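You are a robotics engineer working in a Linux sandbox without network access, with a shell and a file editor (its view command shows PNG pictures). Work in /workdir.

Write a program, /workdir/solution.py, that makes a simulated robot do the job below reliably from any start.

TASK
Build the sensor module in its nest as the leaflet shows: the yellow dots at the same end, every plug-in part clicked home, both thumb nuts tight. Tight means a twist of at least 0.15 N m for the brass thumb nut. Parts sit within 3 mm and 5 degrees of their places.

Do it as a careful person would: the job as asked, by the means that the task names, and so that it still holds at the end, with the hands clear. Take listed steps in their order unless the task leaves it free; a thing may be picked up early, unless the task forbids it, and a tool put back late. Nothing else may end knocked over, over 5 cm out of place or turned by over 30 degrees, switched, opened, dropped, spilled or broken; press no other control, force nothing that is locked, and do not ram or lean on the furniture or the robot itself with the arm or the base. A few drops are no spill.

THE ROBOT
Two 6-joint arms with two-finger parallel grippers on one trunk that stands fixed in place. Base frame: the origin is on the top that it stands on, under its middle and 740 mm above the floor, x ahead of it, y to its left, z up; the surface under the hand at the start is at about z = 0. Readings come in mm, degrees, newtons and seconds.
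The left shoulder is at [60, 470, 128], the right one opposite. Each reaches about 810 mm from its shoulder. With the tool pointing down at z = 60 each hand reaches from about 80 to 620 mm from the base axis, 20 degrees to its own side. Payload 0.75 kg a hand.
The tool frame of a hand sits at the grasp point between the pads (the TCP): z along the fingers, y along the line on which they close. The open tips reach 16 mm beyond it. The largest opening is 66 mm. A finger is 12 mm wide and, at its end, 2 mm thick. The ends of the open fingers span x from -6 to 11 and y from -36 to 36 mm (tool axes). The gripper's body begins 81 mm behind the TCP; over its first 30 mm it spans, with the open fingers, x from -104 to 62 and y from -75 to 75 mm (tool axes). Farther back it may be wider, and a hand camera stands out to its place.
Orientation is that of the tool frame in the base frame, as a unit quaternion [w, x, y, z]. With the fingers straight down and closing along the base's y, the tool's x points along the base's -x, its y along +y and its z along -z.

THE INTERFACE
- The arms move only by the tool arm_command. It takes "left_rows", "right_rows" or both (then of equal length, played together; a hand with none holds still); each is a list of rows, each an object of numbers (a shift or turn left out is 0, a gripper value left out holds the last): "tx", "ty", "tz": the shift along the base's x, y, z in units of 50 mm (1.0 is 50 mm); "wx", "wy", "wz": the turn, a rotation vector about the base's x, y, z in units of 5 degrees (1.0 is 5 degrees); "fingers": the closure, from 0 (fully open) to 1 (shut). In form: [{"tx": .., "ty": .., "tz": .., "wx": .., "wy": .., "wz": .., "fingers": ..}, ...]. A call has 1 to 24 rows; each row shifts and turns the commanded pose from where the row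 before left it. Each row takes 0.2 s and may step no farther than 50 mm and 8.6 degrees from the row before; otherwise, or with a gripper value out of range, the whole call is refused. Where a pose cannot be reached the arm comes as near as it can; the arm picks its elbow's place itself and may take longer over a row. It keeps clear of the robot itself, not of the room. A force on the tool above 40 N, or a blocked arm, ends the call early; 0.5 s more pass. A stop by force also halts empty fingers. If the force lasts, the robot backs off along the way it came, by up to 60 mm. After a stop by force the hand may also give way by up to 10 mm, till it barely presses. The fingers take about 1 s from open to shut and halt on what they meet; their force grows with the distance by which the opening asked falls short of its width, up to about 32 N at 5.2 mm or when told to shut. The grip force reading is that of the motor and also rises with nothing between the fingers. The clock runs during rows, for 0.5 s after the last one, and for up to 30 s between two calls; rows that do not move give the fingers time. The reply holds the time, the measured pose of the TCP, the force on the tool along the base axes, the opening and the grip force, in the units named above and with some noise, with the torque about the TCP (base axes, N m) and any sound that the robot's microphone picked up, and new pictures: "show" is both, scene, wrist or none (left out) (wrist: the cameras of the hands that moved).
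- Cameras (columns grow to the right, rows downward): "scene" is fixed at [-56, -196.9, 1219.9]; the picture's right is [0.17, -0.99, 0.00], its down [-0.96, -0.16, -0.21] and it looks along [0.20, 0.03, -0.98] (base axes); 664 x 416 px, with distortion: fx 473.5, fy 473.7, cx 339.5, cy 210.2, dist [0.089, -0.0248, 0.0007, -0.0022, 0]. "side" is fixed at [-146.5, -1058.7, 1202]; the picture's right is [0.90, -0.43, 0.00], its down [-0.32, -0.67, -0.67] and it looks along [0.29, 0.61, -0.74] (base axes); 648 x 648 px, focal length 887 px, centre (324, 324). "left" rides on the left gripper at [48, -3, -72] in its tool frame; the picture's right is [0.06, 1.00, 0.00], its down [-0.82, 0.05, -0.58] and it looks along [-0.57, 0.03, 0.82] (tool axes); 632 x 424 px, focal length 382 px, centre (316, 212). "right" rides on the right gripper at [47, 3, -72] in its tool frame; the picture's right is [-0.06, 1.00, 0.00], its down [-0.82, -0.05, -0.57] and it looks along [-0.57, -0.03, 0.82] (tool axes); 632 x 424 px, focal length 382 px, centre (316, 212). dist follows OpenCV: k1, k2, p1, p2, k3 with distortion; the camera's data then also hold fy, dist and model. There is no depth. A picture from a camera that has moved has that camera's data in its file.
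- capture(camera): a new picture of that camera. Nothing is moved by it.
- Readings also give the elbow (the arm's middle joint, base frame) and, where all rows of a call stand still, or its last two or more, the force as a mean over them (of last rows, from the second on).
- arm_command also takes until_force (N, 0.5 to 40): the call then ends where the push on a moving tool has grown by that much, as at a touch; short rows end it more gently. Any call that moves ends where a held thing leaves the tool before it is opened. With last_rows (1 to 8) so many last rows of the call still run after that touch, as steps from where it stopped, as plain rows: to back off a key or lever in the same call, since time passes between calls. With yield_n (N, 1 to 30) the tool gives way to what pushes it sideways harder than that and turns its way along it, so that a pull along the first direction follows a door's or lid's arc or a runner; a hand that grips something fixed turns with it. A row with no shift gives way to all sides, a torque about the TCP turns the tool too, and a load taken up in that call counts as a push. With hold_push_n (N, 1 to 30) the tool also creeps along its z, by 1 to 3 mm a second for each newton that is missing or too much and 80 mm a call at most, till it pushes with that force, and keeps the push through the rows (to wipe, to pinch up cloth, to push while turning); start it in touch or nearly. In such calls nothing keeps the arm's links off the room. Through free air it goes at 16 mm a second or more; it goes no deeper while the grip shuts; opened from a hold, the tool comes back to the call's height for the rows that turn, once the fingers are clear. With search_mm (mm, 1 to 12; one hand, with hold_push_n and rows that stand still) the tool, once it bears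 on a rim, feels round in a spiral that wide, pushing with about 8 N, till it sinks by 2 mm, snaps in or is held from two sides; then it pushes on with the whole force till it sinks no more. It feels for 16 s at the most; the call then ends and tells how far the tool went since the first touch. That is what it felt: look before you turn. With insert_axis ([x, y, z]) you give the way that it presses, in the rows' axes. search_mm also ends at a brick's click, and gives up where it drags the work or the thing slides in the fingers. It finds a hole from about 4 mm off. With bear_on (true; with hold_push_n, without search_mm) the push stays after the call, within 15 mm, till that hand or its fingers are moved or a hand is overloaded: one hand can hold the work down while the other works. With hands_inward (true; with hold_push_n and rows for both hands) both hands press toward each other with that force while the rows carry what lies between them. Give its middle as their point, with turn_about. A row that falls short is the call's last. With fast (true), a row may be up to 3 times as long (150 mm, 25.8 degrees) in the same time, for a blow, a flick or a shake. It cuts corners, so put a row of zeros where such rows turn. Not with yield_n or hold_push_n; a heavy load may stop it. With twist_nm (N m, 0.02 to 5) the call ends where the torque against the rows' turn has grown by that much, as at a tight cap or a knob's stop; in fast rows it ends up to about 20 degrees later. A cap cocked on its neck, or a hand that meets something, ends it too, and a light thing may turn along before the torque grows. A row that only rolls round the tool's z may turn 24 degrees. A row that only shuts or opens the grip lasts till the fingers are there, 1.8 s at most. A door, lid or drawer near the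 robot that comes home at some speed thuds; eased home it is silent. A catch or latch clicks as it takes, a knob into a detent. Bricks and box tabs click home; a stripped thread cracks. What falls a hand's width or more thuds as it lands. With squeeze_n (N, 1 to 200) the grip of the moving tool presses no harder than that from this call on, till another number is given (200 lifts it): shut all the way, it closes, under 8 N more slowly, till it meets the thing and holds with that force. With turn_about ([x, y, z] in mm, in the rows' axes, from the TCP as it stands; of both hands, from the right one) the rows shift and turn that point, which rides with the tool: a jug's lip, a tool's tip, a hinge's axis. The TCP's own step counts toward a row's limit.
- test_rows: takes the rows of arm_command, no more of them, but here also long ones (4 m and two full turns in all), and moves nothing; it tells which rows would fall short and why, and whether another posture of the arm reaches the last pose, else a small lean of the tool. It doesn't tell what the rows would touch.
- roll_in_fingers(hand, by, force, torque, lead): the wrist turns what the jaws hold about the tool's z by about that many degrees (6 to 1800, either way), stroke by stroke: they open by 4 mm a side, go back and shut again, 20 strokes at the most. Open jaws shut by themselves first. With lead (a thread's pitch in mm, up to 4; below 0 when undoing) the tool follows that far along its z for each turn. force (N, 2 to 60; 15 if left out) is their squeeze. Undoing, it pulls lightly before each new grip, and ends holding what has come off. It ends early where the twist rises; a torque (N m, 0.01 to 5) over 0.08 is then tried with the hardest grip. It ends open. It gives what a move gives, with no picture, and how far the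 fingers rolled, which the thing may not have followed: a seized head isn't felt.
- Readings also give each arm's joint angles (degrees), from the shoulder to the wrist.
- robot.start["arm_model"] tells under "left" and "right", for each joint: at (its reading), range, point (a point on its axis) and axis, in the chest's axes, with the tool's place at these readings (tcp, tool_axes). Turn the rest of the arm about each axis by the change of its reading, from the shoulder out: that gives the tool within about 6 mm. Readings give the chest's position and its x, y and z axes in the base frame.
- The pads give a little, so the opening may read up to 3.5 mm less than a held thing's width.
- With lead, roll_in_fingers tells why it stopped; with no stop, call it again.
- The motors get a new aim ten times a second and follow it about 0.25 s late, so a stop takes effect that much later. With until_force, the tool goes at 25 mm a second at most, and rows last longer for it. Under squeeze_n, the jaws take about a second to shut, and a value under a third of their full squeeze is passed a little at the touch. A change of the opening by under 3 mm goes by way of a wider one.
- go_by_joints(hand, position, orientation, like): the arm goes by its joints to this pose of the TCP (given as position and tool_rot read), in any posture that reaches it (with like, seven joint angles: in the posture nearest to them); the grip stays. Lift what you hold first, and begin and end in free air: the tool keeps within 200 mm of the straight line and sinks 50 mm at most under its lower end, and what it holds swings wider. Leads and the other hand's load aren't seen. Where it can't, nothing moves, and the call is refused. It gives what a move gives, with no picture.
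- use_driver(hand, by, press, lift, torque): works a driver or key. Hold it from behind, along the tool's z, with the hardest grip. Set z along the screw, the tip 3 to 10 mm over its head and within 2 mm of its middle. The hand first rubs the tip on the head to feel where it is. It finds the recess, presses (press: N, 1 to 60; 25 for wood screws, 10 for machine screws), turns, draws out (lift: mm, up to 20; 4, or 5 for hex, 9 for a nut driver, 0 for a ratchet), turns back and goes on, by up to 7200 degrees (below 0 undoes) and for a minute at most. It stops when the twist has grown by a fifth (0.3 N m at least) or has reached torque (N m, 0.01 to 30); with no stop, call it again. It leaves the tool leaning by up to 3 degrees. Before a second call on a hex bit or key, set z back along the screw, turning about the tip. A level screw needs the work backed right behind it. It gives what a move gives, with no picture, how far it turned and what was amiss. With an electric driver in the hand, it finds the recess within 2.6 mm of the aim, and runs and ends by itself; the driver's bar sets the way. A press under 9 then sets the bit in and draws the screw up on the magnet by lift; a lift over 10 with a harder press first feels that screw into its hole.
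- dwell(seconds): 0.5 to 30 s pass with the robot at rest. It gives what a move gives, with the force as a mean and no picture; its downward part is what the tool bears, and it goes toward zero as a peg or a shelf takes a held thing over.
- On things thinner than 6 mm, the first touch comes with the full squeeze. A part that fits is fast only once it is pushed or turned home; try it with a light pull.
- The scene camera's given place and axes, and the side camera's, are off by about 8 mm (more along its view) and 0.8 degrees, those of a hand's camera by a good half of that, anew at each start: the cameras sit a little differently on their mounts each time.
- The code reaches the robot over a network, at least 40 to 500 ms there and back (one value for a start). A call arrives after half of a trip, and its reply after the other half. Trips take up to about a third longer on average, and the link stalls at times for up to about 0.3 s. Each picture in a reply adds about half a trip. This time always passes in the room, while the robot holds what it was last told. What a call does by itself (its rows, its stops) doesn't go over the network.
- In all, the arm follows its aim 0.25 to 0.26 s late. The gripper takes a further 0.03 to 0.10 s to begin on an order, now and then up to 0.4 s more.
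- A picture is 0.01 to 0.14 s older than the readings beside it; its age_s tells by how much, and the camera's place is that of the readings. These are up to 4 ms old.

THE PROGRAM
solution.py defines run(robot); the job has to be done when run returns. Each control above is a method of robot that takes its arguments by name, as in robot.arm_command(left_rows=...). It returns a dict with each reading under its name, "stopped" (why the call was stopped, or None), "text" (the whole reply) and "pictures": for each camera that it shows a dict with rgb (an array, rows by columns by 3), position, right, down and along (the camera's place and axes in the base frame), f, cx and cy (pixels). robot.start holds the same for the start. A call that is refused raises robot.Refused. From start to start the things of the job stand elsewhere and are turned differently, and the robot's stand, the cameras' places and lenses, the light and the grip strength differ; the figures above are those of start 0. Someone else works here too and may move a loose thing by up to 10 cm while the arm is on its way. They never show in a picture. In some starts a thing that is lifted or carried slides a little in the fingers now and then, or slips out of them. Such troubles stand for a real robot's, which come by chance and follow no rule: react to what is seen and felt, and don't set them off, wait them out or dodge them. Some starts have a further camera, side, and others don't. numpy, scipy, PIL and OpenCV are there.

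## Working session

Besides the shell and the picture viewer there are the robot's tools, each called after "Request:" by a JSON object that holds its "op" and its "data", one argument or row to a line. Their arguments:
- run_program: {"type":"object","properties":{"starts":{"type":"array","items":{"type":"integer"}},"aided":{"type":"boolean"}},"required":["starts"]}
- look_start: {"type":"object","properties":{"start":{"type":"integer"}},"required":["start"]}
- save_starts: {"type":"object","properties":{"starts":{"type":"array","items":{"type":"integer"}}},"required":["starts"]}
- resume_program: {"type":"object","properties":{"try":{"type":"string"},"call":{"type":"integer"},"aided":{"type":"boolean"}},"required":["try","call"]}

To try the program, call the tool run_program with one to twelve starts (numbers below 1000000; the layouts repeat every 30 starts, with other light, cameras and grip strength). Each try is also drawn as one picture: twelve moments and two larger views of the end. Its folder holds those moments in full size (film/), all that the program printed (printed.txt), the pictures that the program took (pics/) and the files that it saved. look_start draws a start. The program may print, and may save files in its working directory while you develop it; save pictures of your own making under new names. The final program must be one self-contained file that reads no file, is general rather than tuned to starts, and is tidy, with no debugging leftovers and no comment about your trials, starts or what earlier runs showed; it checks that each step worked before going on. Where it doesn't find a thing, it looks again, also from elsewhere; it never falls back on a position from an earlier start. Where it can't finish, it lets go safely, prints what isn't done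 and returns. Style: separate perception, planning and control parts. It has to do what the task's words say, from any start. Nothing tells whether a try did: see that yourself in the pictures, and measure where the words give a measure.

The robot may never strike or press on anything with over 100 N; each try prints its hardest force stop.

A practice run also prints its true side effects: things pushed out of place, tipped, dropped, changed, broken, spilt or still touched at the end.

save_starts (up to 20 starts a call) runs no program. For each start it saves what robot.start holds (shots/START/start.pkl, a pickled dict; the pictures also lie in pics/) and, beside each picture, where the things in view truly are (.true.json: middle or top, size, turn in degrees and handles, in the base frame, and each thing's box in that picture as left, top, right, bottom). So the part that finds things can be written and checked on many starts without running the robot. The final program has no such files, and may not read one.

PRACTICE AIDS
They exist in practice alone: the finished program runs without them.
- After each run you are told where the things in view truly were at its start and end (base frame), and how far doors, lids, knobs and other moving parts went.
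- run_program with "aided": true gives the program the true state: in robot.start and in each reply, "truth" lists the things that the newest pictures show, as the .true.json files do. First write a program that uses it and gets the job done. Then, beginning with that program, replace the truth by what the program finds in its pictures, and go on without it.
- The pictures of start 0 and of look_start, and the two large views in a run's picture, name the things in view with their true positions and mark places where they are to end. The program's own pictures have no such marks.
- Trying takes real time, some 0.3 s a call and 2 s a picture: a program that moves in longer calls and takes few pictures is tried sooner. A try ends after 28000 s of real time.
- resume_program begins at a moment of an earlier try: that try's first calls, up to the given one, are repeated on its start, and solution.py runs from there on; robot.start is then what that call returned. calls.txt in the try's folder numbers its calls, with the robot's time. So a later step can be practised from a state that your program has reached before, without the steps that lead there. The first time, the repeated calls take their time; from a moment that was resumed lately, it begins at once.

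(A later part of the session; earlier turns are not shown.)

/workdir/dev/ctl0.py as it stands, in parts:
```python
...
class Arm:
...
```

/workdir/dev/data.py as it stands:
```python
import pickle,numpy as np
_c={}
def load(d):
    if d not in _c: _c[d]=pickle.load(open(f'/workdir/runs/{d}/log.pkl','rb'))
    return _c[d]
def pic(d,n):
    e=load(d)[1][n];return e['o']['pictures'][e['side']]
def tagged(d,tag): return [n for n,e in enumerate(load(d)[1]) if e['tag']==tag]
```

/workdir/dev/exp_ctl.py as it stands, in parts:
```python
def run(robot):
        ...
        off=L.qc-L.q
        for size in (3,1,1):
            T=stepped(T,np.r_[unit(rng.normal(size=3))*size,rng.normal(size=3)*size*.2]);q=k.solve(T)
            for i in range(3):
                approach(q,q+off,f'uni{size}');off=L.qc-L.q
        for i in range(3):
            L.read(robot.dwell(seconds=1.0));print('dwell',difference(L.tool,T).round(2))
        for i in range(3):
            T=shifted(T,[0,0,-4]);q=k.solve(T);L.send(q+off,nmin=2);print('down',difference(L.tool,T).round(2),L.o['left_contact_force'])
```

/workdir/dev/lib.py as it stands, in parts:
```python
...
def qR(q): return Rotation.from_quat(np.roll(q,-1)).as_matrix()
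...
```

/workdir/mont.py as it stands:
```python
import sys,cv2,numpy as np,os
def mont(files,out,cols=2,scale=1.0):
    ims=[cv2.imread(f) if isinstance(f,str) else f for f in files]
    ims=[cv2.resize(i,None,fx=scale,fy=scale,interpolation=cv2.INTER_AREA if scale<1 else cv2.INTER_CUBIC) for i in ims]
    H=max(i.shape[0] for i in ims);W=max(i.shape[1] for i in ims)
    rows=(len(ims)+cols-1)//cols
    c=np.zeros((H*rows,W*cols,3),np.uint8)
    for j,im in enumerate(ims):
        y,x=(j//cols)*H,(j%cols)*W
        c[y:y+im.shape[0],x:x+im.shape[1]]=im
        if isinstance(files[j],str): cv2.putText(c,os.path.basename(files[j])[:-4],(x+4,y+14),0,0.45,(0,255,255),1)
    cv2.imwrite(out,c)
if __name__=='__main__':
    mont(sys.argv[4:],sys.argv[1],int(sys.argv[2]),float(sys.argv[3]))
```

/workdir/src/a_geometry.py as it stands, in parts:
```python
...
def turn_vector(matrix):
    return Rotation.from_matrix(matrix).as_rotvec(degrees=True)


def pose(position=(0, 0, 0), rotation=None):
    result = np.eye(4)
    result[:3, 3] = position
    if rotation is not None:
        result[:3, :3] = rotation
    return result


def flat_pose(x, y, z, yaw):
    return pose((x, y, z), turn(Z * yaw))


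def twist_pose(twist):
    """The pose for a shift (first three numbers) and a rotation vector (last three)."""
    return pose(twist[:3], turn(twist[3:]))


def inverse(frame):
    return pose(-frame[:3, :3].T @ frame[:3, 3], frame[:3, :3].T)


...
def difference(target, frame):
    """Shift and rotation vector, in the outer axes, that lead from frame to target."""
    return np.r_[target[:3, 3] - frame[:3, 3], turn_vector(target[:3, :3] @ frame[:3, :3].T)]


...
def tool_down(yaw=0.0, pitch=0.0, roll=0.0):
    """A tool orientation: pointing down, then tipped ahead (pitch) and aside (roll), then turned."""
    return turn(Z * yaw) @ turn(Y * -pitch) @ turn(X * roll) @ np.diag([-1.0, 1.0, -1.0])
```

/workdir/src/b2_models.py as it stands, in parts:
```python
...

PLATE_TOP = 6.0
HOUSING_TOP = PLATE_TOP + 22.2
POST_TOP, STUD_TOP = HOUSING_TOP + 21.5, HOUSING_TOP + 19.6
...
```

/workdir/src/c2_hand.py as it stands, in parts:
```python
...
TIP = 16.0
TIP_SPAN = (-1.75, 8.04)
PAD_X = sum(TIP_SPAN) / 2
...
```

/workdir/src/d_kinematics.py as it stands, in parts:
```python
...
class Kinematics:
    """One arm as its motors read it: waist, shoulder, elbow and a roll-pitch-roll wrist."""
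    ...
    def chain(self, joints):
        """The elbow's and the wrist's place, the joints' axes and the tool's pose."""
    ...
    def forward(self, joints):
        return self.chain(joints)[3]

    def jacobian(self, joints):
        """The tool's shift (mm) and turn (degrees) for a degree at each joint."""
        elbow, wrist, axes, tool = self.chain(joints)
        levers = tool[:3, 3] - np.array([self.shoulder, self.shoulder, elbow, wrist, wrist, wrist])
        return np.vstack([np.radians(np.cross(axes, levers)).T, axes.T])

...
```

```bash
cd /workdir/dev; cat > t11.py <<'E'
from lib import *
out=pickle.load(open('cal.pkl','rb'))
def torques(k,q,gx=-5):
    e,w,ax,T=k.chain(q);s=k.shoulder
    pts=[((s+e)/2*1+(e-s)*.2,.79,2),((e+w)/2,.73,4),(w+T[:3,:3]@[gx,0,75],.75,6)]
    O=[s,s,e,w,w,w];tau=np.zeros(6)
    for p,m,n in pts:
        for j in range(n): tau[j]+=ax[j]@np.cross((p-O[j])/1000,-9.81*m*Z)
    return tau
def run(d,terms,verbose=False):
    st=load(d)[0];K={s:Kinematics(st,s) for s in ('left','right')}
    O=[o for (dd,n),o in out.items() if dd==d and o['fit'].support>.5]
    for o in O: o['tau']=torques(K[o['side']],o['q'])
    P={}
    for t in ('nest','tray','board'): P[t]=np.zeros(3)
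    P['nz']=np.zeros(1)
    for s in K:
        for t,n in terms.items(): P[s,t]=np.zeros(n)
    keys=list(P);cut=np.cumsum([len(P[k]) for k in keys])[:-1]
    def res(x,full=False):
        p=dict(zip(keys,np.split(x,cut)));R=[]
        for o in O:
            s=o['side'];g=lambda t:p.get((s,t),np.zeros(6));q=o['q']+g('off')+g('sag')*o['tau']+g('play')*np.tanh(o['tau']/.03)+g('dir')*np.sign(o['qc']-o['q'])+g('gain')*o['q']/100
            for t,f in (('sin',np.sin),('cos',np.cos)): q=q+g(t)*f(np.radians(o['q']))
            sh=pose(K[s].shoulder)
            T=sh@twist_pose(g('base'))@inverse(sh)@K[s].forward(q)@twist_pose(g('tool'))
            a=p[o['tag']];F=o['guess']@flat_pose(a[0],a[1],p['nz'][0] if o['tag']=='nest' else 0,a[2])
            R.append(difference(T@o['rel']@pose(o['S']),F@pose(o['S'])))
        R=np.array(R)
        if full: return R,p
        return np.r_[(R/[1,1,1,.3,.3,.2]).ravel(),x*.03]
    x=least_squares(res,np.zeros(sum(len(v) for v in P.values())),loss='soft_l1',max_nfev=12).x;R,p=res(x,True)
    print(d,list(terms),np.sqrt((R**2).mean(0)))
    if verbose:
        for k,v in p.items(): print('   ',k,v)
    return R,p,O
if __name__=='__main__':
  for d in ('010_start7','010_start25','010_start12'):
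    run(d,{});run(d,dict(off=6),0);run(d,dict(off=6,sag=6),0);run(d,dict(off=6,sag=6,play=6),1);run(d,dict(off=6,sag=6,play=6,tool=6,base=6),0)
E
time python t11.py
```

```text
010_start7 [] [6.66 6.71 8.19 1.78 3.53 2.54]
010_start7 ['off'] [1.06 1.08 0.88 0.29 0.35 0.12]
010_start7 ['off', 'sag'] [2.26 1.13 0.79 0.3  0.38 0.18]
010_start7 ['off', 'sag', 'play'] [2.21 1.1  0.79 0.3  0.38 0.19]
    nest [-0.76  3.35  0.19]
    tray [-1.56 -1.15  0.17]
    board [ 0.35  0.93 -0.04]
    nz [-0.62]
    ('left', 'off') [ 0.59 -0.14 -0.18 -0.54  1.34  2.31]
    ('left', 'sag') [-0.    0.05  0.07  0.42  0.09 -0.  ]
    ('left', 'play') [ 0.   -0.14 -0.18  0.05  0.01 -0.1 ]
    ('right', 'off') [-1.3  -0.88  0.25  5.1   0.31  2.6 ]
    ('right', 'sag') [ 0.    0.09  0.14  0.13  0.08 -0.01]
    ('right', 'play') [-0.   -0.79  0.25  0.   -0.02 -0.22]
010_start7 ['off', 'sag', 'play', 'tool', 'base'] [2.29 0.73 0.8  0.23 0.28 0.16]
010_start25 [] [3.16 6.57 4.25 1.02 2.48 0.56]
010_start25 ['off'] [0.79 0.59 0.78 0.27 0.45 0.15]
010_start25 ['off', 'sag'] [0.78 0.58 0.79 0.27 0.44 0.15]
010_start25 ['off', 'sag', 'play'] [0.81 0.76 0.82 0.31 0.46 0.16]
    nest [-4.11 -7.38 -1.7 ]
    tray [-3.62  0.3   0.9 ]
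    board [ 0.1  -1.01  0.35]
    nz [-1.47]
    ('left', 'off') [-1.85  0.32 -0.19  2.42  2.69 -1.94]
    ('left', 'sag') [ 0.   -0.03 -0.01 -0.46 -0.17  0.  ]
    ('left', 'play') [-0.    0.32 -0.19 -0.05  0.06  0.01]
    ('right', 'off') [ 0.08  0.12  0.06 -0.3   0.53 -0.6 ]
    ('right', 'sag') [ 0.   -0.01 -0.11 -0.43  0.04  0.  ]
    ('right', 'play') [ 0.    0.03  0.06  0.06 -0.01  0.03]
010_start25 ['off', 'sag', 'play', 'tool', 'base'] [0.87 0.91 0.88 0.3  0.38 0.16]
010_start12 [] [3.96 4.49 2.99 1.26 0.72 2.17]
010_start12 ['off'] [0.76 0.53 0.88 0.38 0.39 0.14]
010_start12 ['off', 'sag'] [1.67 1.71 1.06 0.47 0.41 0.25]
010_start12 ['off', 'sag', 'play'] [1.69 1.69 1.04 0.47 0.41 0.24]
    nest [-0.48  4.12  0.17]
    tray [-1.08 -0.97  0.06]
    board [-0.64 -0.39  0.89]
    nz [-0.62]
    ('left', 'off') [ 0.42 -0.7   0.11  1.48 -1.13  2.72]
    ('left', 'sag') [-0.    0.09  0.19  0.43  0.26  0.01]
    ('left', 'play') [-0.   -0.7   0.11  0.1  -0.06  0.17]
    ('right', 'off') [ 0.9  -0.32 -0.07 -0.11 -0.57  2.84]
    ('right', 'sag') [-0.    0.05  0.11  0.28  0.4   0.01]
    ('right', 'play') [-0.   -0.03 -0.07  0.05  0.02  0.29]
010_start12 ['off', 'sag', 'play', 'tool', 'base'] [0.58 0.43 0.78 0.26 0.29 0.13]
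real	2m16.045s
user	2m25.906s
sys	0m0.280s
```

```bash
cd /workdir/dev; cat > t12.py <<'E'
from t11 import *
D=('010_start7','010_start25','010_start12')
def solve(per,common,verbose=1):
    O=[]
    for d in D:
        K={s:Kinematics(load(d)[0],s) for s in ('left','right')}
        for (dd,n),o in out.items():
            if dd==d and o['fit'].support>.5: o['d']=d;o['k']=K[o['side']];o['tau']=torques(o['k'],o['q'])*o['k'].signs;O.append(o)
    idx={};N=0
    def ix(k,n):
        nonlocal N
        if k not in idx: idx[k]=slice(N,N+n);N+=n
        return idx[k]
    for o in O:
        o['ix']={t:ix((o['d'],o['side'],t),6) for t in per};o['ix'].update({t:ix(t,6) for t in common});o['io']=ix((o['d'],o['tag']),3);ix('nz',1)
    x=np.zeros(N)
    for it in range(4):
        A=np.zeros((len(O),6,N));R=np.zeros((len(O),6))
        for i,o in enumerate(O):
            sg=o['k'].signs;f=dict(off=np.ones(6),sag=o['tau']*sg,play=np.tanh(o['tau']/.03)*sg,dir=np.sign(o['qc']-o['q']),err=o['qc']-o['q'],gain=o['q']/100,sin=np.sin(np.radians(o['q'])),cos=np.cos(np.radians(o['q'])))
            q=o['q']+sum(f[t]*x[s] for t,s in o['ix'].items() if t in f);T=o['k'].forward(q);J=o['k'].jacobian(q)
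            tw=x[o['ix']['tool']] if 'tool' in o['ix'] else np.zeros(6)
            a=x[o['io']];F=o['guess']@flat_pose(a[0],a[1],x[idx['nz']][0]*(o['tag']=='nest'),a[2])@pose(o['S']);M=T@twist_pose(tw)@o['rel']@pose(o['S'])
            R[i]=difference(M,F);lev=M[:3,3]-T[:3,3];B=np.eye(6);B[:3,3:]=np.radians(np.cross(np.eye(3),lev)).T
            for t,s in o['ix'].items(): A[i,:,s]=B@J*f[t] if t in f else B@np.kron(np.eye(2),T[:3,:3])
            A[i,:3,o['io']][:,:2]=-F[:3,:2];A[i,5,o['io'].start+2]=-1;A[i,:3,o['io'].start+2]=-np.radians(np.cross(Z,F[:3,:3]@o['S']));A[i,2,idx['nz']]=-(o['tag']=='nest')*1.
        W=1/np.array([.6,.6,.7,.3,.3,.15]);W=W/np.sqrt(1+(R*W/3)**2*(it>1));a=(A*W[:,:,None]).reshape(-1,N);H=a.T@a+np.eye(N)*.05
        x=x-np.linalg.solve(H,a.T@(R*W).ravel()+.05*x)
    sd=np.sqrt(np.diag(np.linalg.inv(H)))
    print(per,common,1.48*np.median(abs(R),0),np.sqrt((R**2).mean(0)),'nz',x[idx['nz']])
    if verbose:
        for t in common: print('    ',t,x[idx[t]],sd[idx[t]])
    if verbose>1:
        for k in idx: print('    ',k,x[idx[k]])
    return O,R
solve(['off'],[]);solve(['off'],['sag']);solve(['off'],['sag','play','dir']);solve(['off','sag'],['play']);solve(['off','gain'],['sag','play']);solve(['off','sin','cos'],['sag','play']);solve(['off','tool'],['sag','play'],2)
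E
time python t12.py
```

```text
['off'] [] [0.49 0.46 0.62 0.28 0.5  0.1 ] [0.71 0.58 0.77 0.31 0.43 0.14] nz [-1.47]
['off'] ['sag'] [0.5  0.45 0.64 0.3  0.48 0.1 ] [0.71 0.55 0.77 0.31 0.42 0.14] nz [-1.45]
     sag [ 0.    0.   -0.08  0.3   0.2   1.92] [4.47 0.01 0.04 0.07 0.07 1.64]
['off'] ['sag', 'play', 'dir'] [0.51 0.44 0.67 0.29 0.47 0.11] [0.69 0.56 0.77 0.31 0.42 0.14] nz [-1.5]
     sag [ 0.    0.01 -0.08  0.35  0.11  0.16] [4.47 0.01 0.04 0.12 0.13 4.46]
     play [ 0.   -0.06  0.09 -0.01  0.01  0.05] [4.47 0.06 1.69 0.02 0.02 0.15]
     dir [ 0.01 -0.    0.01 -0.   -0.01 -0.02] [0.01 0.01 0.01 0.01 0.01 0.01]
['off', 'sag'] ['play'] [0.45 0.42 0.57 0.29 0.49 0.1 ] [0.68 0.53 0.77 0.31 0.42 0.13] nz [-1.5]
     play [ 0.   -0.03  0.11 -0.02  0.01  0.05] [4.47 0.06 1.69 0.02 0.02 0.08]
['off', 'gain'] ['sag', 'play'] [0.49 0.36 0.59 0.28 0.46 0.1 ] [0.63 0.48 0.77 0.31 0.42 0.13] nz [-1.65]
     sag [ 0.    0.08 -0.03  1.06 -0.15  0.23] [4.47 0.05 0.06 0.35 0.19 4.46]
     play [ 0.   -0.02 -0.21 -0.02  0.01  0.02] [4.47 0.06 1.7  0.02 0.02 0.15]
['off', 'sin', 'cos'] ['sag', 'play'] [0.47 0.39 0.53 0.29 0.45 0.11] [0.59 0.48 0.76 0.31 0.41 0.13] nz [-1.84]
     sag [ 0.   -0.02  0.1   0.97 -0.3   0.23] [4.47 0.1  0.1  0.37 0.22 4.46]
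     play [ 0.   -0.13 -0.54 -0.01  0.    0.04] [4.47 0.07 1.71 0.02 0.02 0.15]
['off', 'tool'] ['sag', 'play'] [0.34 0.34 0.54 0.23 0.4  0.09] [0.53 0.4  0.74 0.27 0.39 0.13] nz [-1.53]
     sag [ 0.    0.01 -0.02  0.4   0.06  0.16] [4.47 0.01 0.04 0.12 0.13 4.46]
     play [ 0.    0.02  0.04 -0.    0.   -0.02] [4.47 0.06 1.69 0.02 0.02 0.15]
     ('010_start7', 'left', 'off') [-0.13  0.21 -0.22 -0.72  1.26  0.75]
     ('010_start7', 'left', 'tool') [ 0.68  0.3  -0.79 -0.14 -0.16 -0.75]
     sag [ 0.    0.01 -0.02  0.4   0.06  0.16]
     play [ 0.    0.02  0.04 -0.    0.   -0.02]
     ('010_start7', 'tray') [-3.08  1.98  0.06]
     nz [-1.53]
     ('010_start7', 'right', 'off') [-1.6  -0.38  0.1   5.13  0.31  1.29]
     ('010_start7', 'right', 'tool') [ 1.14  0.08 -0.56 -0.13 -0.06  1.29]
     ('010_start7', 'board') [ 3.31  0.57 -0.04]
     ('010_start7', 'nest') [-3.07  8.87 -0.  ]
     ('010_start25', 'left', 'off') [-1.48 -0.12  0.32  2.57  2.55 -0.75]
     ('010_start25', 'left', 'tool') [ 0.66  0.11 -0.34  0.22 -0.09  0.75]
     ('010_start25', 'tray') [-8.24  0.28  0.98]
     ('010_start25', 'right', 'off') [ 0.64 -0.11  0.02 -0.29  0.4  -0.13]
     ('010_start25', 'right', 'tool') [ 0.75 -0.14 -0.27 -0.16  0.01 -0.13]
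     ('010_start25', 'board') [-1.07 -3.13  0.55]
     ('010_start25', 'nest') [ -5.43 -11.8   -1.57]
     ('010_start12', 'left', 'off') [-0.2  -0.15 -0.1   1.23 -1.04  1.06]
     ('010_start12', 'left', 'tool') [ 0.48 -0.32 -0.26  0.09 -0.17 -1.06]
     ('010_start12', 'tray') [ 3.68 -1.54  0.06]
     ('010_start12', 'right', 'off') [ 0.07  0.25 -0.07 -0.25 -0.8   1.2 ]
     ('010_start12', 'right', 'tool') [ 0.59  0.14  0.03 -0.28 -0.35  1.2 ]
     ('010_start12', 'board') [ 1.4  -2.5   0.47]
     ('010_start12', 'nest') [ 0.53 12.61 -0.04]
real	0m6.075s
user	0m7.414s
sys	0m0.475s
```

```bash
cd /workdir/dev
sed -i 's/^PLATE_TOP = 6.0/PLATE_TOP = 5.0/; s/HOUSING_TOP = PLATE_TOP + 22.2/HOUSING_TOP = PLATE_TOP + 22.0/' ../src/b2_models.py; sed -i 's/TIP_SPAN = (-1.75, 8.04)/TIP_SPAN = (-1.05, 8.75)/' ../src/c2_hand.py
cat > t13.py <<'E'
from t11 import *
rows=[]
for d in ('010_start7','010_start25','010_start12'):
    st,log=load(d);K={s:Kinematics(st,s) for s in ('left','right')}
    for e in log:
        if not e['tag']: continue
        s=e['side'];k=K[s];o=e['o'];J=k.jacobian(e['q']).copy();J[:3]=np.degrees(J[:3])/1000
        tr=J.T@np.r_[o[s+'_contact_force'],o[s+'_moment']]
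        rows.append(np.array([e['qc']-e['q'],np.sign(e['q']-e['q0']),torques(k,e['q']),tr,e['q']-e['q0']])*k.signs)
R=np.array(rows)
for j in range(6):
    err,sg,tau,tr,mv=R[:,:,j].T;ok=abs(mv)>3
    A=np.c_[np.ones_like(tau),tau,sg,sg*abs(tau)][ok];c=np.linalg.lstsq(A,err[ok],rcond=1e-3)[0];r=err[ok]-A@c
    B=np.c_[err,np.ones_like(tau),tau];b=np.linalg.lstsq(B,tr,rcond=None)[0]
    A2=np.c_[np.ones_like(tau),tau,sg,sg*abs(tau)][ok];c2=np.linalg.lstsq(A2,tr[ok],rcond=1e-3)[0]
    print(j,'tau',tau.min().round(2),tau.max().round(2),'err=',np.round(c,3),'sd',r.std().round(3),'| read=',np.round(b,3),(tr-B@b).std().round(3),'| read2',np.round(c2,3),(tr[ok]-A2@c2).std().round(3))
im=np.full((800,1500,3),255,np.uint8)
for j in range(6):
    err,sg,tau,tr,mv=R[:,:,j].T;x0,y0=(j%3)*500,(j//3)*400
    for e,s,t in zip(err,sg,tr): cv2.circle(im,(int(x0+250+e/abs(err).max()*230),int(y0+200-t/abs(tr).max()*180)),2,(0,0,255) if s>0 else (255,0,0),-1)
    cv2.putText(im,f'j{j} err {abs(err).max():.2f} tr {abs(tr).max():.2f}',(x0+5,y0+15),0,.5,0);cv2.line(im,(x0,y0+200),(x0+490,y0+200),0);cv2.line(im,(x0+250,y0),(x0+250,y0+390),0)
cv2.imwrite('../pics/a.png',im)
E
python t13.py
```

```text
0 tau 0.0 0.0 err= [0.08 0.   0.18 0.  ] sd 0.24 | read= [-0.52  0.02  0.  ] 0.853 | read2 [-0.01  0.   -0.27  0.  ] 0.812
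1 tau -1.19 8.51 err= [-0.27 -0.16  0.36  0.12] sd 0.225 | read= [ 0.24 -0.35  0.26] 0.819 | read2 [-0.41  0.21 -0.45  0.15] 0.701
2 tau 2.4 3.45 err= [ 0.64 -0.32 -0.41  0.28] sd 0.353 | read= [-6.05  6.94 -2.79] 2.477 | read2 [ 0.41 -0.05 -0.63 -1.17] 1.045
3 tau -0.3 0.3 err= [-0.01 -0.82  0.13  0.23] sd 0.166 | read= [0.22 0.02 0.26] 0.369 | read2 [0.01 0.61 0.01 0.82] 0.362
4 tau -0.34 0.26 err= [-0.03 -0.78  0.29 -0.52] sd 0.258 | read= [ 3.03  0.06 -4.7 ] 2.143 | read2 [-0.03 -7.2   1.96 -8.05] 2.001
5 tau -0.01 0.01 err= [0.06 2.79 0.19 9.95] sd 0.297 | read= [-0.06  0.01  0.04] 0.048 | read2 [ 0.   -0.38 -0.03 -1.31] 0.038
```

View /workdir/pics/a.png

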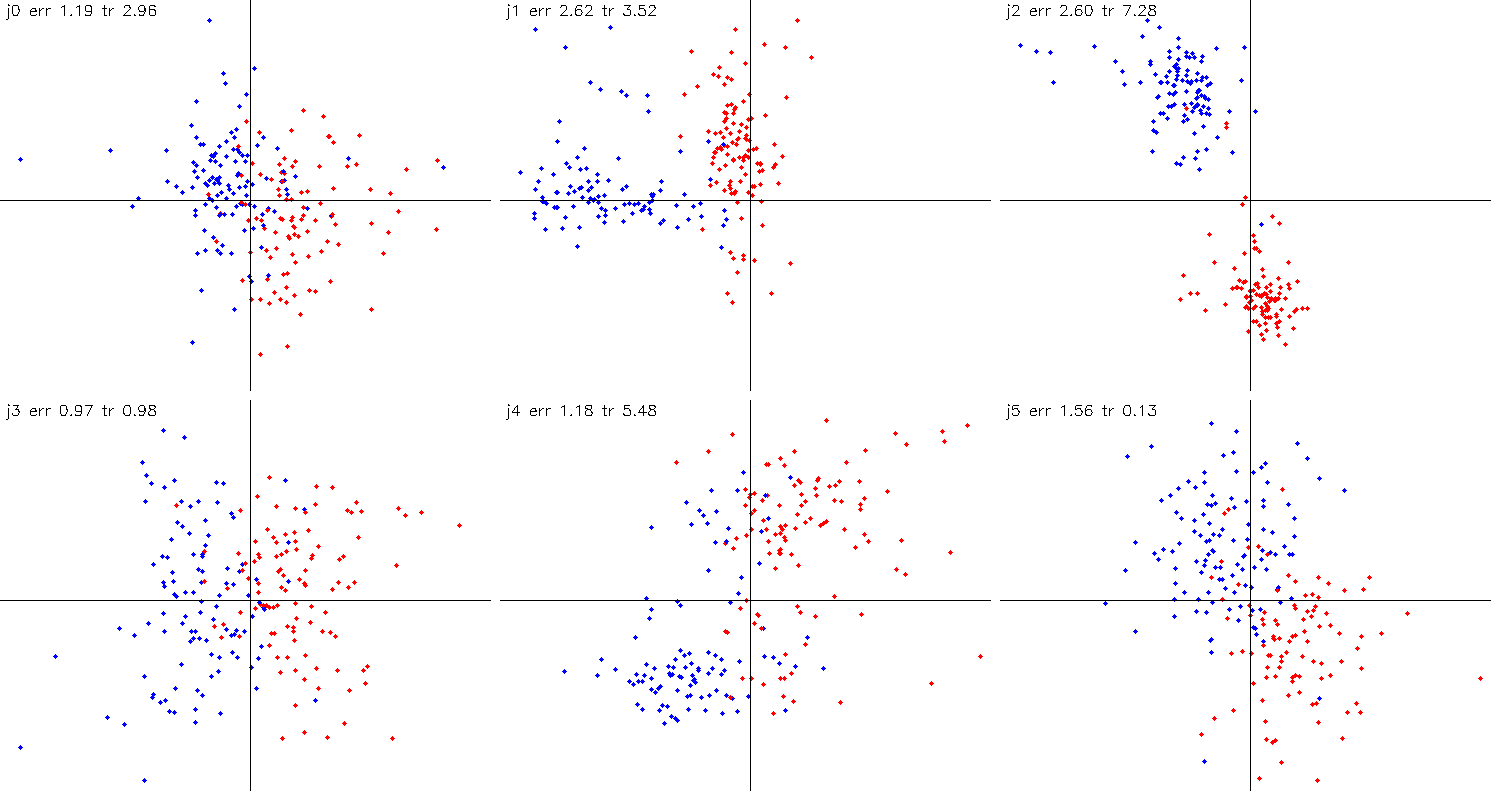

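```bash
cd /workdir/dev; cat > t14.py <<'E'
from t11 import *
rows=[];Js=[];E=[]
for d in ('010_start7','010_start25','010_start12'):
    st,log=load(d);K={s:Kinematics(st,s) for s in ('left','right')}
    for e in log:
        if not e['tag']: continue
        s=e['side'];k=K[s];Js.append(k.jacobian(e['q'])*k.signs);E.append(e)
        rows.append(np.array([e['qc']-e['q'],np.sign(e['q']-e['q0']),torques(k,e['q']),e['q']-e['q0'],e['q']])*k.signs)
R=np.array(rows);Js=np.array(Js);res=np.zeros((len(R),6))
for j in range(6):
    err,sg,tau,mv,q=R[:,:,j].T;ok=abs(mv)>3
    A=np.c_[np.ones_like(tau),tau,sg,sg*abs(tau)];c=np.linalg.lstsq(A[ok],err[ok],rcond=1e-3)[0];res[:,j]=err-A@c
C=np.einsum('nij,nj->ni',Js,res)
print(np.corrcoef(res.T));print(C.std(0),1.48*np.median(abs(C),0))
for i in list(range(0,14))+list(np.argsort(-abs(res).max(1))[:8]): print(i,E[i]['n'],R[i,4].round(0),R[i,3].round(0),res[i],C[i])
E
python t14.py; sed -n 1,12p ../runs/010_start7/calls.txt | cut -c1-200
```

```text
[[ 1.    0.05 -0.11 -0.4   0.16  0.72]
 [ 0.05  1.   -0.53  0.01  0.24  0.05]
 [-0.11 -0.53  1.   -0.04 -0.67 -0.06]
 [-0.4   0.01 -0.04  1.    0.03 -0.39]
 [ 0.16  0.24 -0.67  0.03  1.    0.09]
 [ 0.72  0.05 -0.06 -0.39  0.09  1.  ]]
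[1.01 0.97 1.58 0.23 0.19 0.18] [0.99 0.79 0.99 0.18 0.16 0.18]
0 15 [-48.   3.  90.   8.  97.  71.] [-43.  24. -24.   9.   9.  76.] [ 0.09 -0.04  0.3  -0.08 -0.12  0.08] [-0.34  0.74 -1.25  0.05  0.17 -0.  ]
1 10 [-51.   8.  89.  -4. 102.  -8.] [ -3.   5.  -1. -13.   5. -80.] [-0.1  -0.25  0.61 -0.15 -0.38 -0.12] [-1.74  0.41 -1.4  -0.08  0.07  0.06]
2 15 [-70.  -1. 113.  25.  73.  78.] [-19.  -9.  24.  29. -29.  87.] [ 0.01 -0.17  0.05 -0.11  0.04 -0.18] [-0.41  0.36  0.61 -0.18  0.03  0.23]
3 3 [-77.  15.  87.  35.  98.  78.] [ -8.  15. -26.  10.  25.  -1.] [-0.03 -0.32  0.21 -0.09  0.19  0.43] [-0.84  1.56  1.27  0.23  0.25 -0.23]
4 10 [-59.  24.  82.  10.  85. 164.] [ 19.   9.  -5. -26. -13.  86.] [-0.1   0.15 -0.22  0.06  0.08 -0.18] [-0.04 -0.93 -0.06  0.03 -0.09  0.08]
5 2 [-51.  32.  62.   2.  97. 167.] [  7.   8. -20.  -8.  12.   3.] [-0.07  0.01 -0.28 -0.01  0.17 -0.26] [-0.22 -0.78  1.27 -0.06 -0.09  0.19]
6 14 [-34. -11. 128. -11.  54.  89.] [ 17. -43.  66. -13. -43. -78.] [ 0.36  0.33 -0.17 -0.18 -0.07  0.28] [ 1.9   0.43 -0.7  -0.06  0.1   0.19]
7 10 [-46.  16.  89.  -4.  80. 145.] [-11.  27. -38.   7.  26.  56.] [ 0.12 -0.1   0.22  0.04 -0.25  0.03] [ 0.61  0.83 -0.47 -0.06 -0.12  0.09]
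8 10 [-79.  18.  97.  34.  86.  52.] [-33.   2.   8.  38.   6. -93.] [ 0.13 -0.13 -0.08  0.08  0.27  0.29] [ 0.96  0.85  1.61  0.18 -0.02  0.  ]
9 10 [-34.  -5. 121. -15.  71.  56.] [ 45. -23.  24. -48. -15.   4.] [-0.05 -0.05 -0.1  -0.09  0.11 -0.23] [-0.14 -0.58  0.8  -0.05  0.05  0.19]
10 4 [-43.  10.  99.  -3.  92.  29.] [-10.  15. -22.  12.  21. -27.] [ 0.06 -0.33  0.27 -0.07 -0.12  0.2 ] [-0.65  0.69  0.74 -0.23 -0.04 -0.1 ]
11 11 [-59. -17. 115. -10.  74. -66.] [-16. -27.  16.  -7. -18. -95.] [ 0.02  0.04  0.18  0.16 -0.34  0.31] [ 0.87 -0.05 -1.14 -0.03 -0.27 -0.24]
12 5 [-45.  -9. 116. -22.  73. -79.] [ 14.   8.   1. -12.  -0. -13.] [ 0.01 -0.04  0.14  0.02  0.21 -0.15] [-1.01  1.   -0.52  0.24  0.26  0.07]
13 9 [ -49.   15.   92.   -8.   82. -153.] [ -4.  25. -24.  15.   9. -74.] [-0.18 -0.17  0.29 -0.07 -0.   -0.32] [-2.05  0.18 -0.14  0.12  0.12  0.16]
126 11 [ 60.  21.  75.   4.  98. -16.] [ -2.  -0. -12.  11.  27.  81.] [ 0.1   1.93  0.31  0.06 -0.35  0.16] [ -0.31   1.34 -15.55  -1.64   0.97  -0.09]
44 3 [64. 46. 42. 19. 92. 92.] [  5.  23. -33. -14.  13.  24.] [ 0.02  0.93 -1.67 -0.2   0.86  0.19] [ 1.38  1.55 -0.57 -0.21 -0.13  0.11]
40 11 [ 67.  43.  32.  10. 110.  36.] [ -1.  17. -37.  18.  17.  84.] [-0.19  0.76 -1.56  0.13  0.73 -0.24] [1.98 0.92 0.82 0.16 0.06 0.19]
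181 7 [  65.   52.   24.  -16.  114. -135.] [ -9.  43. -76.   2.  42. -69.] [-0.04  0.63 -1.42 -0.02  0.71 -0.46] [0.45 0.47 0.88 0.03 0.1  0.2 ]
51 10 [ 68.  39.  56.  -7.  83. -99.] [ 25.  16. -29. -34.   1. -37.] [-0.09  0.63 -1.31  0.21  0.57 -0.22] [1.17 2.53 0.95 0.15 0.14 0.04]
65 17 [ 75. -60. 142.  -6.  82. -37.] [ -5. -71.  56.   7. -10. 127.] [ 1.11  0.3  -0.28 -0.41  0.44  1.24] [-0.9   0.14  0.83 -0.33  0.03 -0.17]
66 7 [   5.  -28.  140.   20.   91. -119.] [-70.  32.  -2.  26.   9. -82.] [-1.08 -0.02  0.14 -0.1   0.48 -0.67] [-0.75 -2.62  0.08  0.18  0.36 -0.31]
30 6 [-13. -18. 136.   8.  67.  35.] [-39.  -3.  20.  12. -15. -79.] [ 0.09  0.95 -0.91  0.02  0.23  0.16] [ 3.94 -0.46  0.47  0.09  0.28 -0.05]
1 1.4 s go_by_joints
2 2.5 s go_by_joints
3 6.4 s arm_command
4 9.2 s arm_command
5 13.1 s arm_command
6 14.6 s arm_command
7 17.4 s arm_command
8 18.7 s arm_command
9 22.4 s arm_command
10 25.2 s arm_command
11 28.1 s arm_command
12 31.0 s arm_command
```

```bash
cd /workdir; cat > dev/exp_noise.py <<'E'
def run(robot):
    log=[];L=Arm(robot,'left',log);T=pose([300,250,200],tool_down());out=[]
    q=np.roll(Rotation.from_matrix(T[:3,:3]).as_quat(),1)
    o=robot.go_by_joints(hand='left',position=[300,250,200],orientation=[float(x) for x in q]);c=np.array([300,250,200.])
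    def do(tag,rows,**kw):
        nonlocal c
        o=robot.arm_command(left_rows=rows,**kw);c=c+50*np.array([[r.get(k,0) for k in('tx','ty','tz')] for r in rows]).sum(0)
        out.append((tag,c.copy(),o))
    for i in range(8): do('still',[dict(tx=0)])
    for i in range(8): do('tiny',[dict(tx=.002)])
    do('a',[dict(ty=.2)])
    for i in range(10): do('y1',[dict(ty=.02)])
    for i in range(10): do('y5',[dict(ty=.1)])
    for i in range(10): do('y5x5',[dict(ty=.02)]*5)
    for i in range(10): do('y20',[dict(ty=-.4)])
    for i in range(10): do('y20x5',[dict(ty=.08)]*5)
    for i in range(8): do('y20u',[dict(ty=-.4)],until_force=39)
    for i in range(8): do('y20+still',[dict(ty=.4),dict(tx=0),dict(tx=0)])
    for i in range(8): do('y20+tiny',[dict(ty=-.38),dict(ty=-.02)])
    pickle.dump(out,open('out.pkl','wb'))
E
cat src/a_geometry.py src/d_kinematics.py dev/ctl0.py dev/exp_noise.py > solution.py
```

```text
(no output)
```

Request:
{"op": "run_program", "data": {
  "starts": [7],
  "aided": true
}}

```text
start 7: the program ran to its end; ended at 101 s after 92 calls; force stops 0; side effects: none; picture: runs/011_start7/film.png
truly, at the start (base frame, mm): circuit board middle [107.0, -205.0, 5.0], turned 100.0 degrees; clear cover middle [348.0, -303.0, 28.0], turned -91.0 degrees; spacer middle [158.0, 641.0, 7.0], turned -118.0 degrees; spacer middle [95.0, 346.0, 7.0], turned -66.0 degrees; spacer middle [231.0, 583.0, 7.0], turned -100.0 degrees; spacer middle [294.0, 564.0, 7.0], turned -123.0 degrees; terminal plug middle [366.0, 439.0, 20.0], turned -88.0 degrees; blade fuse middle [405.0, 242.0, 5.0], turned -43.0 degrees; blade fuse middle [390.0, 42.0, 5.0], turned 5.0 degrees; relay middle [150.0, 202.0, 16.0], turned -10.0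 degrees; red sensor card middle [240.0, 355.0, 25.0], turned -90.0 degrees; blue sensor card middle [300.0, 505.0, 25.0], turned -90.0 degrees; yellow sensor card middle [240.0, 455.0, 25.0], turned -90.0 degrees; terminal plug middle [165.0, 278.0, 12.0], turned 29.0 degrees; brass thumb nut middle [396.0, 475.0, 16.0], turned -90.0 degrees; brass thumb nut middle [440.0, 420.0, 12.0], turned -84.0 degrees
truly, at the end (base frame, mm): circuit board middle [107.0, -205.0, 5.0], turned 100.0 degrees; clear cover middle [348.0, -303.0, 28.0], turned -91.0 degrees; spacer middle [158.0, 641.0, 7.0], turned -118.0 degrees; spacer middle [95.0, 346.0, 7.0], turned -66.0 degrees; spacer middle [231.0, 583.0, 7.0], turned -100.0 degrees; spacer middle [294.0, 564.0, 7.0], turned -123.0 degrees; terminal plug middle [366.0, 439.0, 20.0], turned -88.0 degrees; blade fuse middle [405.0, 242.0, 5.0], turned -43.0 degrees; blade fuse middle [390.0, 42.0, 5.0], turned 5.0 degrees; relay middle [150.0, 202.0, 16.0], turned -10.0 degrees; red sensor card middle [240.0, 355.0, 25.0], turned -90.0 degrees; blue sensor card middle [300.0, 505.0, 25.0], turned -90.0 degrees; yellow sensor card middle [240.0, 455.0, 25.0], turned -90.0 degrees; terminal plug middle [165.0, 278.0, 12.0], turned 29.0 degrees; brass thumb nut middle [396.0, 475.0, 16.0], turned -90.0 degrees; brass thumb nut middle [440.0, 420.0, 12.0], turned -84.0 degrees
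```

```bash
cd /workdir/dev; cat > t15.py <<'E'
from lib import *
out=pickle.load(open(sorted(glob.glob('../runs/*/out.pkl'))[-1],'rb'));last=None
import collections;G=collections.defaultdict(list)
for tag,c,o in out: G[tag].append(np.r_[np.array(o['left_position'])-c,turn_vector(qR(o['left_tool_rot'])@tool_down().T),o['left_contact_force'],o['clock']])
for t,v in G.items():
    v=np.array(v);print(t,'dt',np.diff(v[:,9]).mean().round(2) if len(v)>1 else '');print('  x',v[:,0].round(1),' y',v[:,1].round(1),' z',v[:,2].round(1),'\n  F',v[:,6].round(0),v[:,7].round(0),v[:,8].round(0))
E
python t15.py
```

```text
still dt 0.81
  x [0.3 0.2 0.1 0.2 0.2 0.1 0.  0.1]  y [1.5 1.5 1.5 1.3 1.3 1.3 1.2 1.2]  z [ 0.5  0.2  0.  -0.4 -0.6 -0.7 -0.9 -0.9] 
  F [ 1.  1.  0.  1. -1.  0. -1. -0.] [0. 0. 0. 1. 1. 1. 1. 1.] [7. 6. 6. 5. 4. 4. 4. 5.]
tiny dt 0.8
  x [-0.1 -0.2 -0.3 -0.7 -0.8 -0.9 -1.  -1.1]  y [1.2 1.2 1.2 1.2 1.1 1.1 1.  1.1]  z [-1.1 -1.3 -1.4 -1.6 -1.7 -1.9 -2.  -2.2] 
  F [ 0. -1. -1. -1. -2. -4. -0. -1.] [2. 1. 2. 3. 2. 4. 2. 0.] [4. 4. 2. 2. 2. 1. 3. 3.]
a dt 
  x [-0.8]  y [-1.9]  z [-7.9] 
  F [8.] [-10.] [6.]
y1 dt 0.81
  x [-0.4 -0.3  0.8  0.5  0.5  0.7 -0.3 -0.4  0.2  0.1]  y [-2.1 -2.1 -1.9 -1.7 -2.  -2.2 -1.4 -2.1 -1.6 -2. ]  z [-8.3 -8.8 -8.6 -8.8 -8.8 -9.  -9.1 -9.2 -9.1 -9.1] 
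  F [ 8.  8.  8. 10. 10. 10. 10. 10. 10. 11.] [ -8. -10.  -9. -10. -11. -10. -11. -10. -10. -10.] [4. 4. 2. 3. 4. 4. 4. 4. 5. 4.]
y5 dt 0.81
  x [ 0.9  0.7 -0.1  0.1  0.9  0.4 -0.   1.8  1.1  0.5]  y [-1.6 -2.3 -1.8 -1.  -3.1 -1.9 -2.7 -2.6 -2.5 -2.2]  z [-7.8 -7.4 -8.5 -8.5 -7.7 -7.8 -8.5 -8.3 -7.9 -8.2] 
  F [10. 10. 11. 10. 10. 10. 10. 10. 10. 10.] [-10. -10.  -9. -10.  -8.  -8.  -9.  -8.  -8.  -8.] [3. 3. 4. 4. 2. 3. 5. 5. 4. 4.]
y5x5 dt 1.61
  x [1.8 1.8 0.8 1.7 1.8 0.5 1.5 1.4 1.6 1.6]  y [-1.5 -2.7 -0.7 -1.6 -2.5 -2.4 -2.  -2.2 -2.2 -1.8]  z [-8.  -6.7 -7.7 -6.9 -6.2 -7.  -7.3 -6.4 -6.  -6.7] 
  F [10. 10. 11.  9. 11. 10. 11. 10. 11. 10.] [-8. -7. -8. -7. -7. -8. -7. -6. -6. -6.] [4. 2. 4. 1. 3. 4. 4. 3. 3. 4.]
y20 dt 0.82
  x [-1.9 -1.5 -2.6 -1.4 -1.7 -2.   0.6  1.1  1.2  1.3]  y [2.5 3.6 2.5 3.6 2.9 1.4 1.5 1.3 0.8 2.1]  z [-2.8 -4.  -4.  -3.8 -4.3 -4.3 -4.6 -4.5 -4.9 -4.6] 
  F [-8. -8. -9. -9. -8. -8. -8. -7. -9. -9.] [ 6.  6.  6.  7.  9.  8.  9.  9. 11. 11.] [-6. -4. -4. -5. -4. -6. -7. -6. -6. -6.]
y20x5 dt 1.6
  x [ 1.1 -0.1  0.8 -0.2  0.5  0.3  1.5  1.8  2.1  2.3]  y [-3.1 -2.9 -2.3 -2.3 -1.6 -2.5 -1.8 -2.3 -2.4 -1.5]  z [-11.4 -12.4 -10.8  -9.7  -7.4  -8.6  -8.5  -7.3  -7.2  -5.5] 
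  F [10. 10. 10. 10. 10. 10. 10. 11. 11. 11.] [-13. -12. -12. -11. -10.  -9.  -8.  -8.  -6.  -6.] [5. 4. 4. 4. 4. 5. 4. 3. 2. 2.]
y20u dt 1.41
  x [-2.8 -3.7 -3.8 -2.3 -1.1 -0.7  1.4  0.4]  y [4.1 1.8 0.3 1.1 2.6 2.4 2.1 0.6]  z [-4.  -3.1 -3.1 -3.1 -2.9 -4.2 -4.  -5.1] 
  F [-9. -9. -8. -8. -8. -8. -8. -9.] [ 5.  6.  7.  8.  8.  9.  9. 10.] [-4. -4. -5. -4. -5. -5. -7. -6.]
y20+still dt 1.21
  x [ 0.7 -0.8 -1.6 -0.2  0.8  0.1 -0.9  1.2]  y [-3.2 -1.3 -2.1 -2.7 -2.8 -3.3 -2.7 -2.9]  z [-9.1 -8.6 -8.3 -7.6 -8.2 -8.1 -8.8 -7. ] 
  F [10. 10. 10. 10. 10. 11. 10. 10.] [-12. -10. -10.  -9.  -9.  -8.  -7.  -5.] [3. 3. 4. 4. 4. 4. 4. 3.]
y20+tiny dt 1.01
  x [-3.1 -2.8 -2.9 -1.5 -0.1  0.9  1.3 -1.1]  y [2.2 2.5 2.7 1.4 1.  2.4 2.8 1.9]  z [-4.8 -5.3 -5.2 -4.  -4.6 -4.9 -5.  -4.8] 
  F [-10.  -8.  -8.  -8.  -8.  -9.  -8.  -8.] [ 6.  7.  7.  8.  8.  8.  9. 11.] [-5. -4. -4. -4. -6. -7. -7. -6.]
```

```bash
cd /workdir
cd dev; python - <<'E'
from lib import *
st,log=load('006_start5')
for n in tagged('006_start5','fingers')+tagged('006_start5','grip'): print(n,log[n]['o']['left_width'],log[n]['o']['left_grip_force'],log[n]['o']['right_width'],end=' | ')
print();print(st['arm_model']['left']['range'],st['arm_model']['right']['range'])
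E
grep -n "fingers" ../runs/006_start5/solution.py | head
```

```text
2 66.0 0.0 66.0 | 3 66.0 0.0 66.0 | 4 46.0 0.0 66.0 | 5 46.0 0.0 46.0 | 6 26.0 0.0 46.0 | 7 26.0 0.0 26.0 | 8 13.1 0.1 26.0 | 9 13.1 0.1 13.1 | 10 0.0 26.0 13.1 | 11 0.0 25.7 0.0 | 12 66.0 0.1 0.0 | 13 66.0 0.1 66.0 | 15 66.0 0.0 66.0 | 17 66.0 0.1 66.0 | 19 66.0 0.1 12.7 | 20 66.0 0.1 12.7 | 22 66.0 0.0 65.5 | 
[[-175.0, 175.0], [-104.0, 70.0], [0.0, 0.0], [2.0, 178.0], [-175.0, 175.0], [-105.0, 126.0], [-175.0, 175.0]] [[-175.0, 175.0], [-104.0, 70.0], [0.0, 0.0], [2.0, 178.0], [-175.0, 175.0], [-105.0, 126.0], [-175.0, 175.0]]
12:        for A in (L,R): A.go(A.p,A.R,fingers=f,still=6,show='wrist',tag='fingers')
17:    R.go([330,-90,200],ori(90,0),fingers=.8,still=5);L.go(L.p,L.R,show='wrist',tag='grip')
19:    R.go([330,-90,200],ori(0,0),fingers=0);L.go(L.p,L.R,show='wrist',tag='grip')
```

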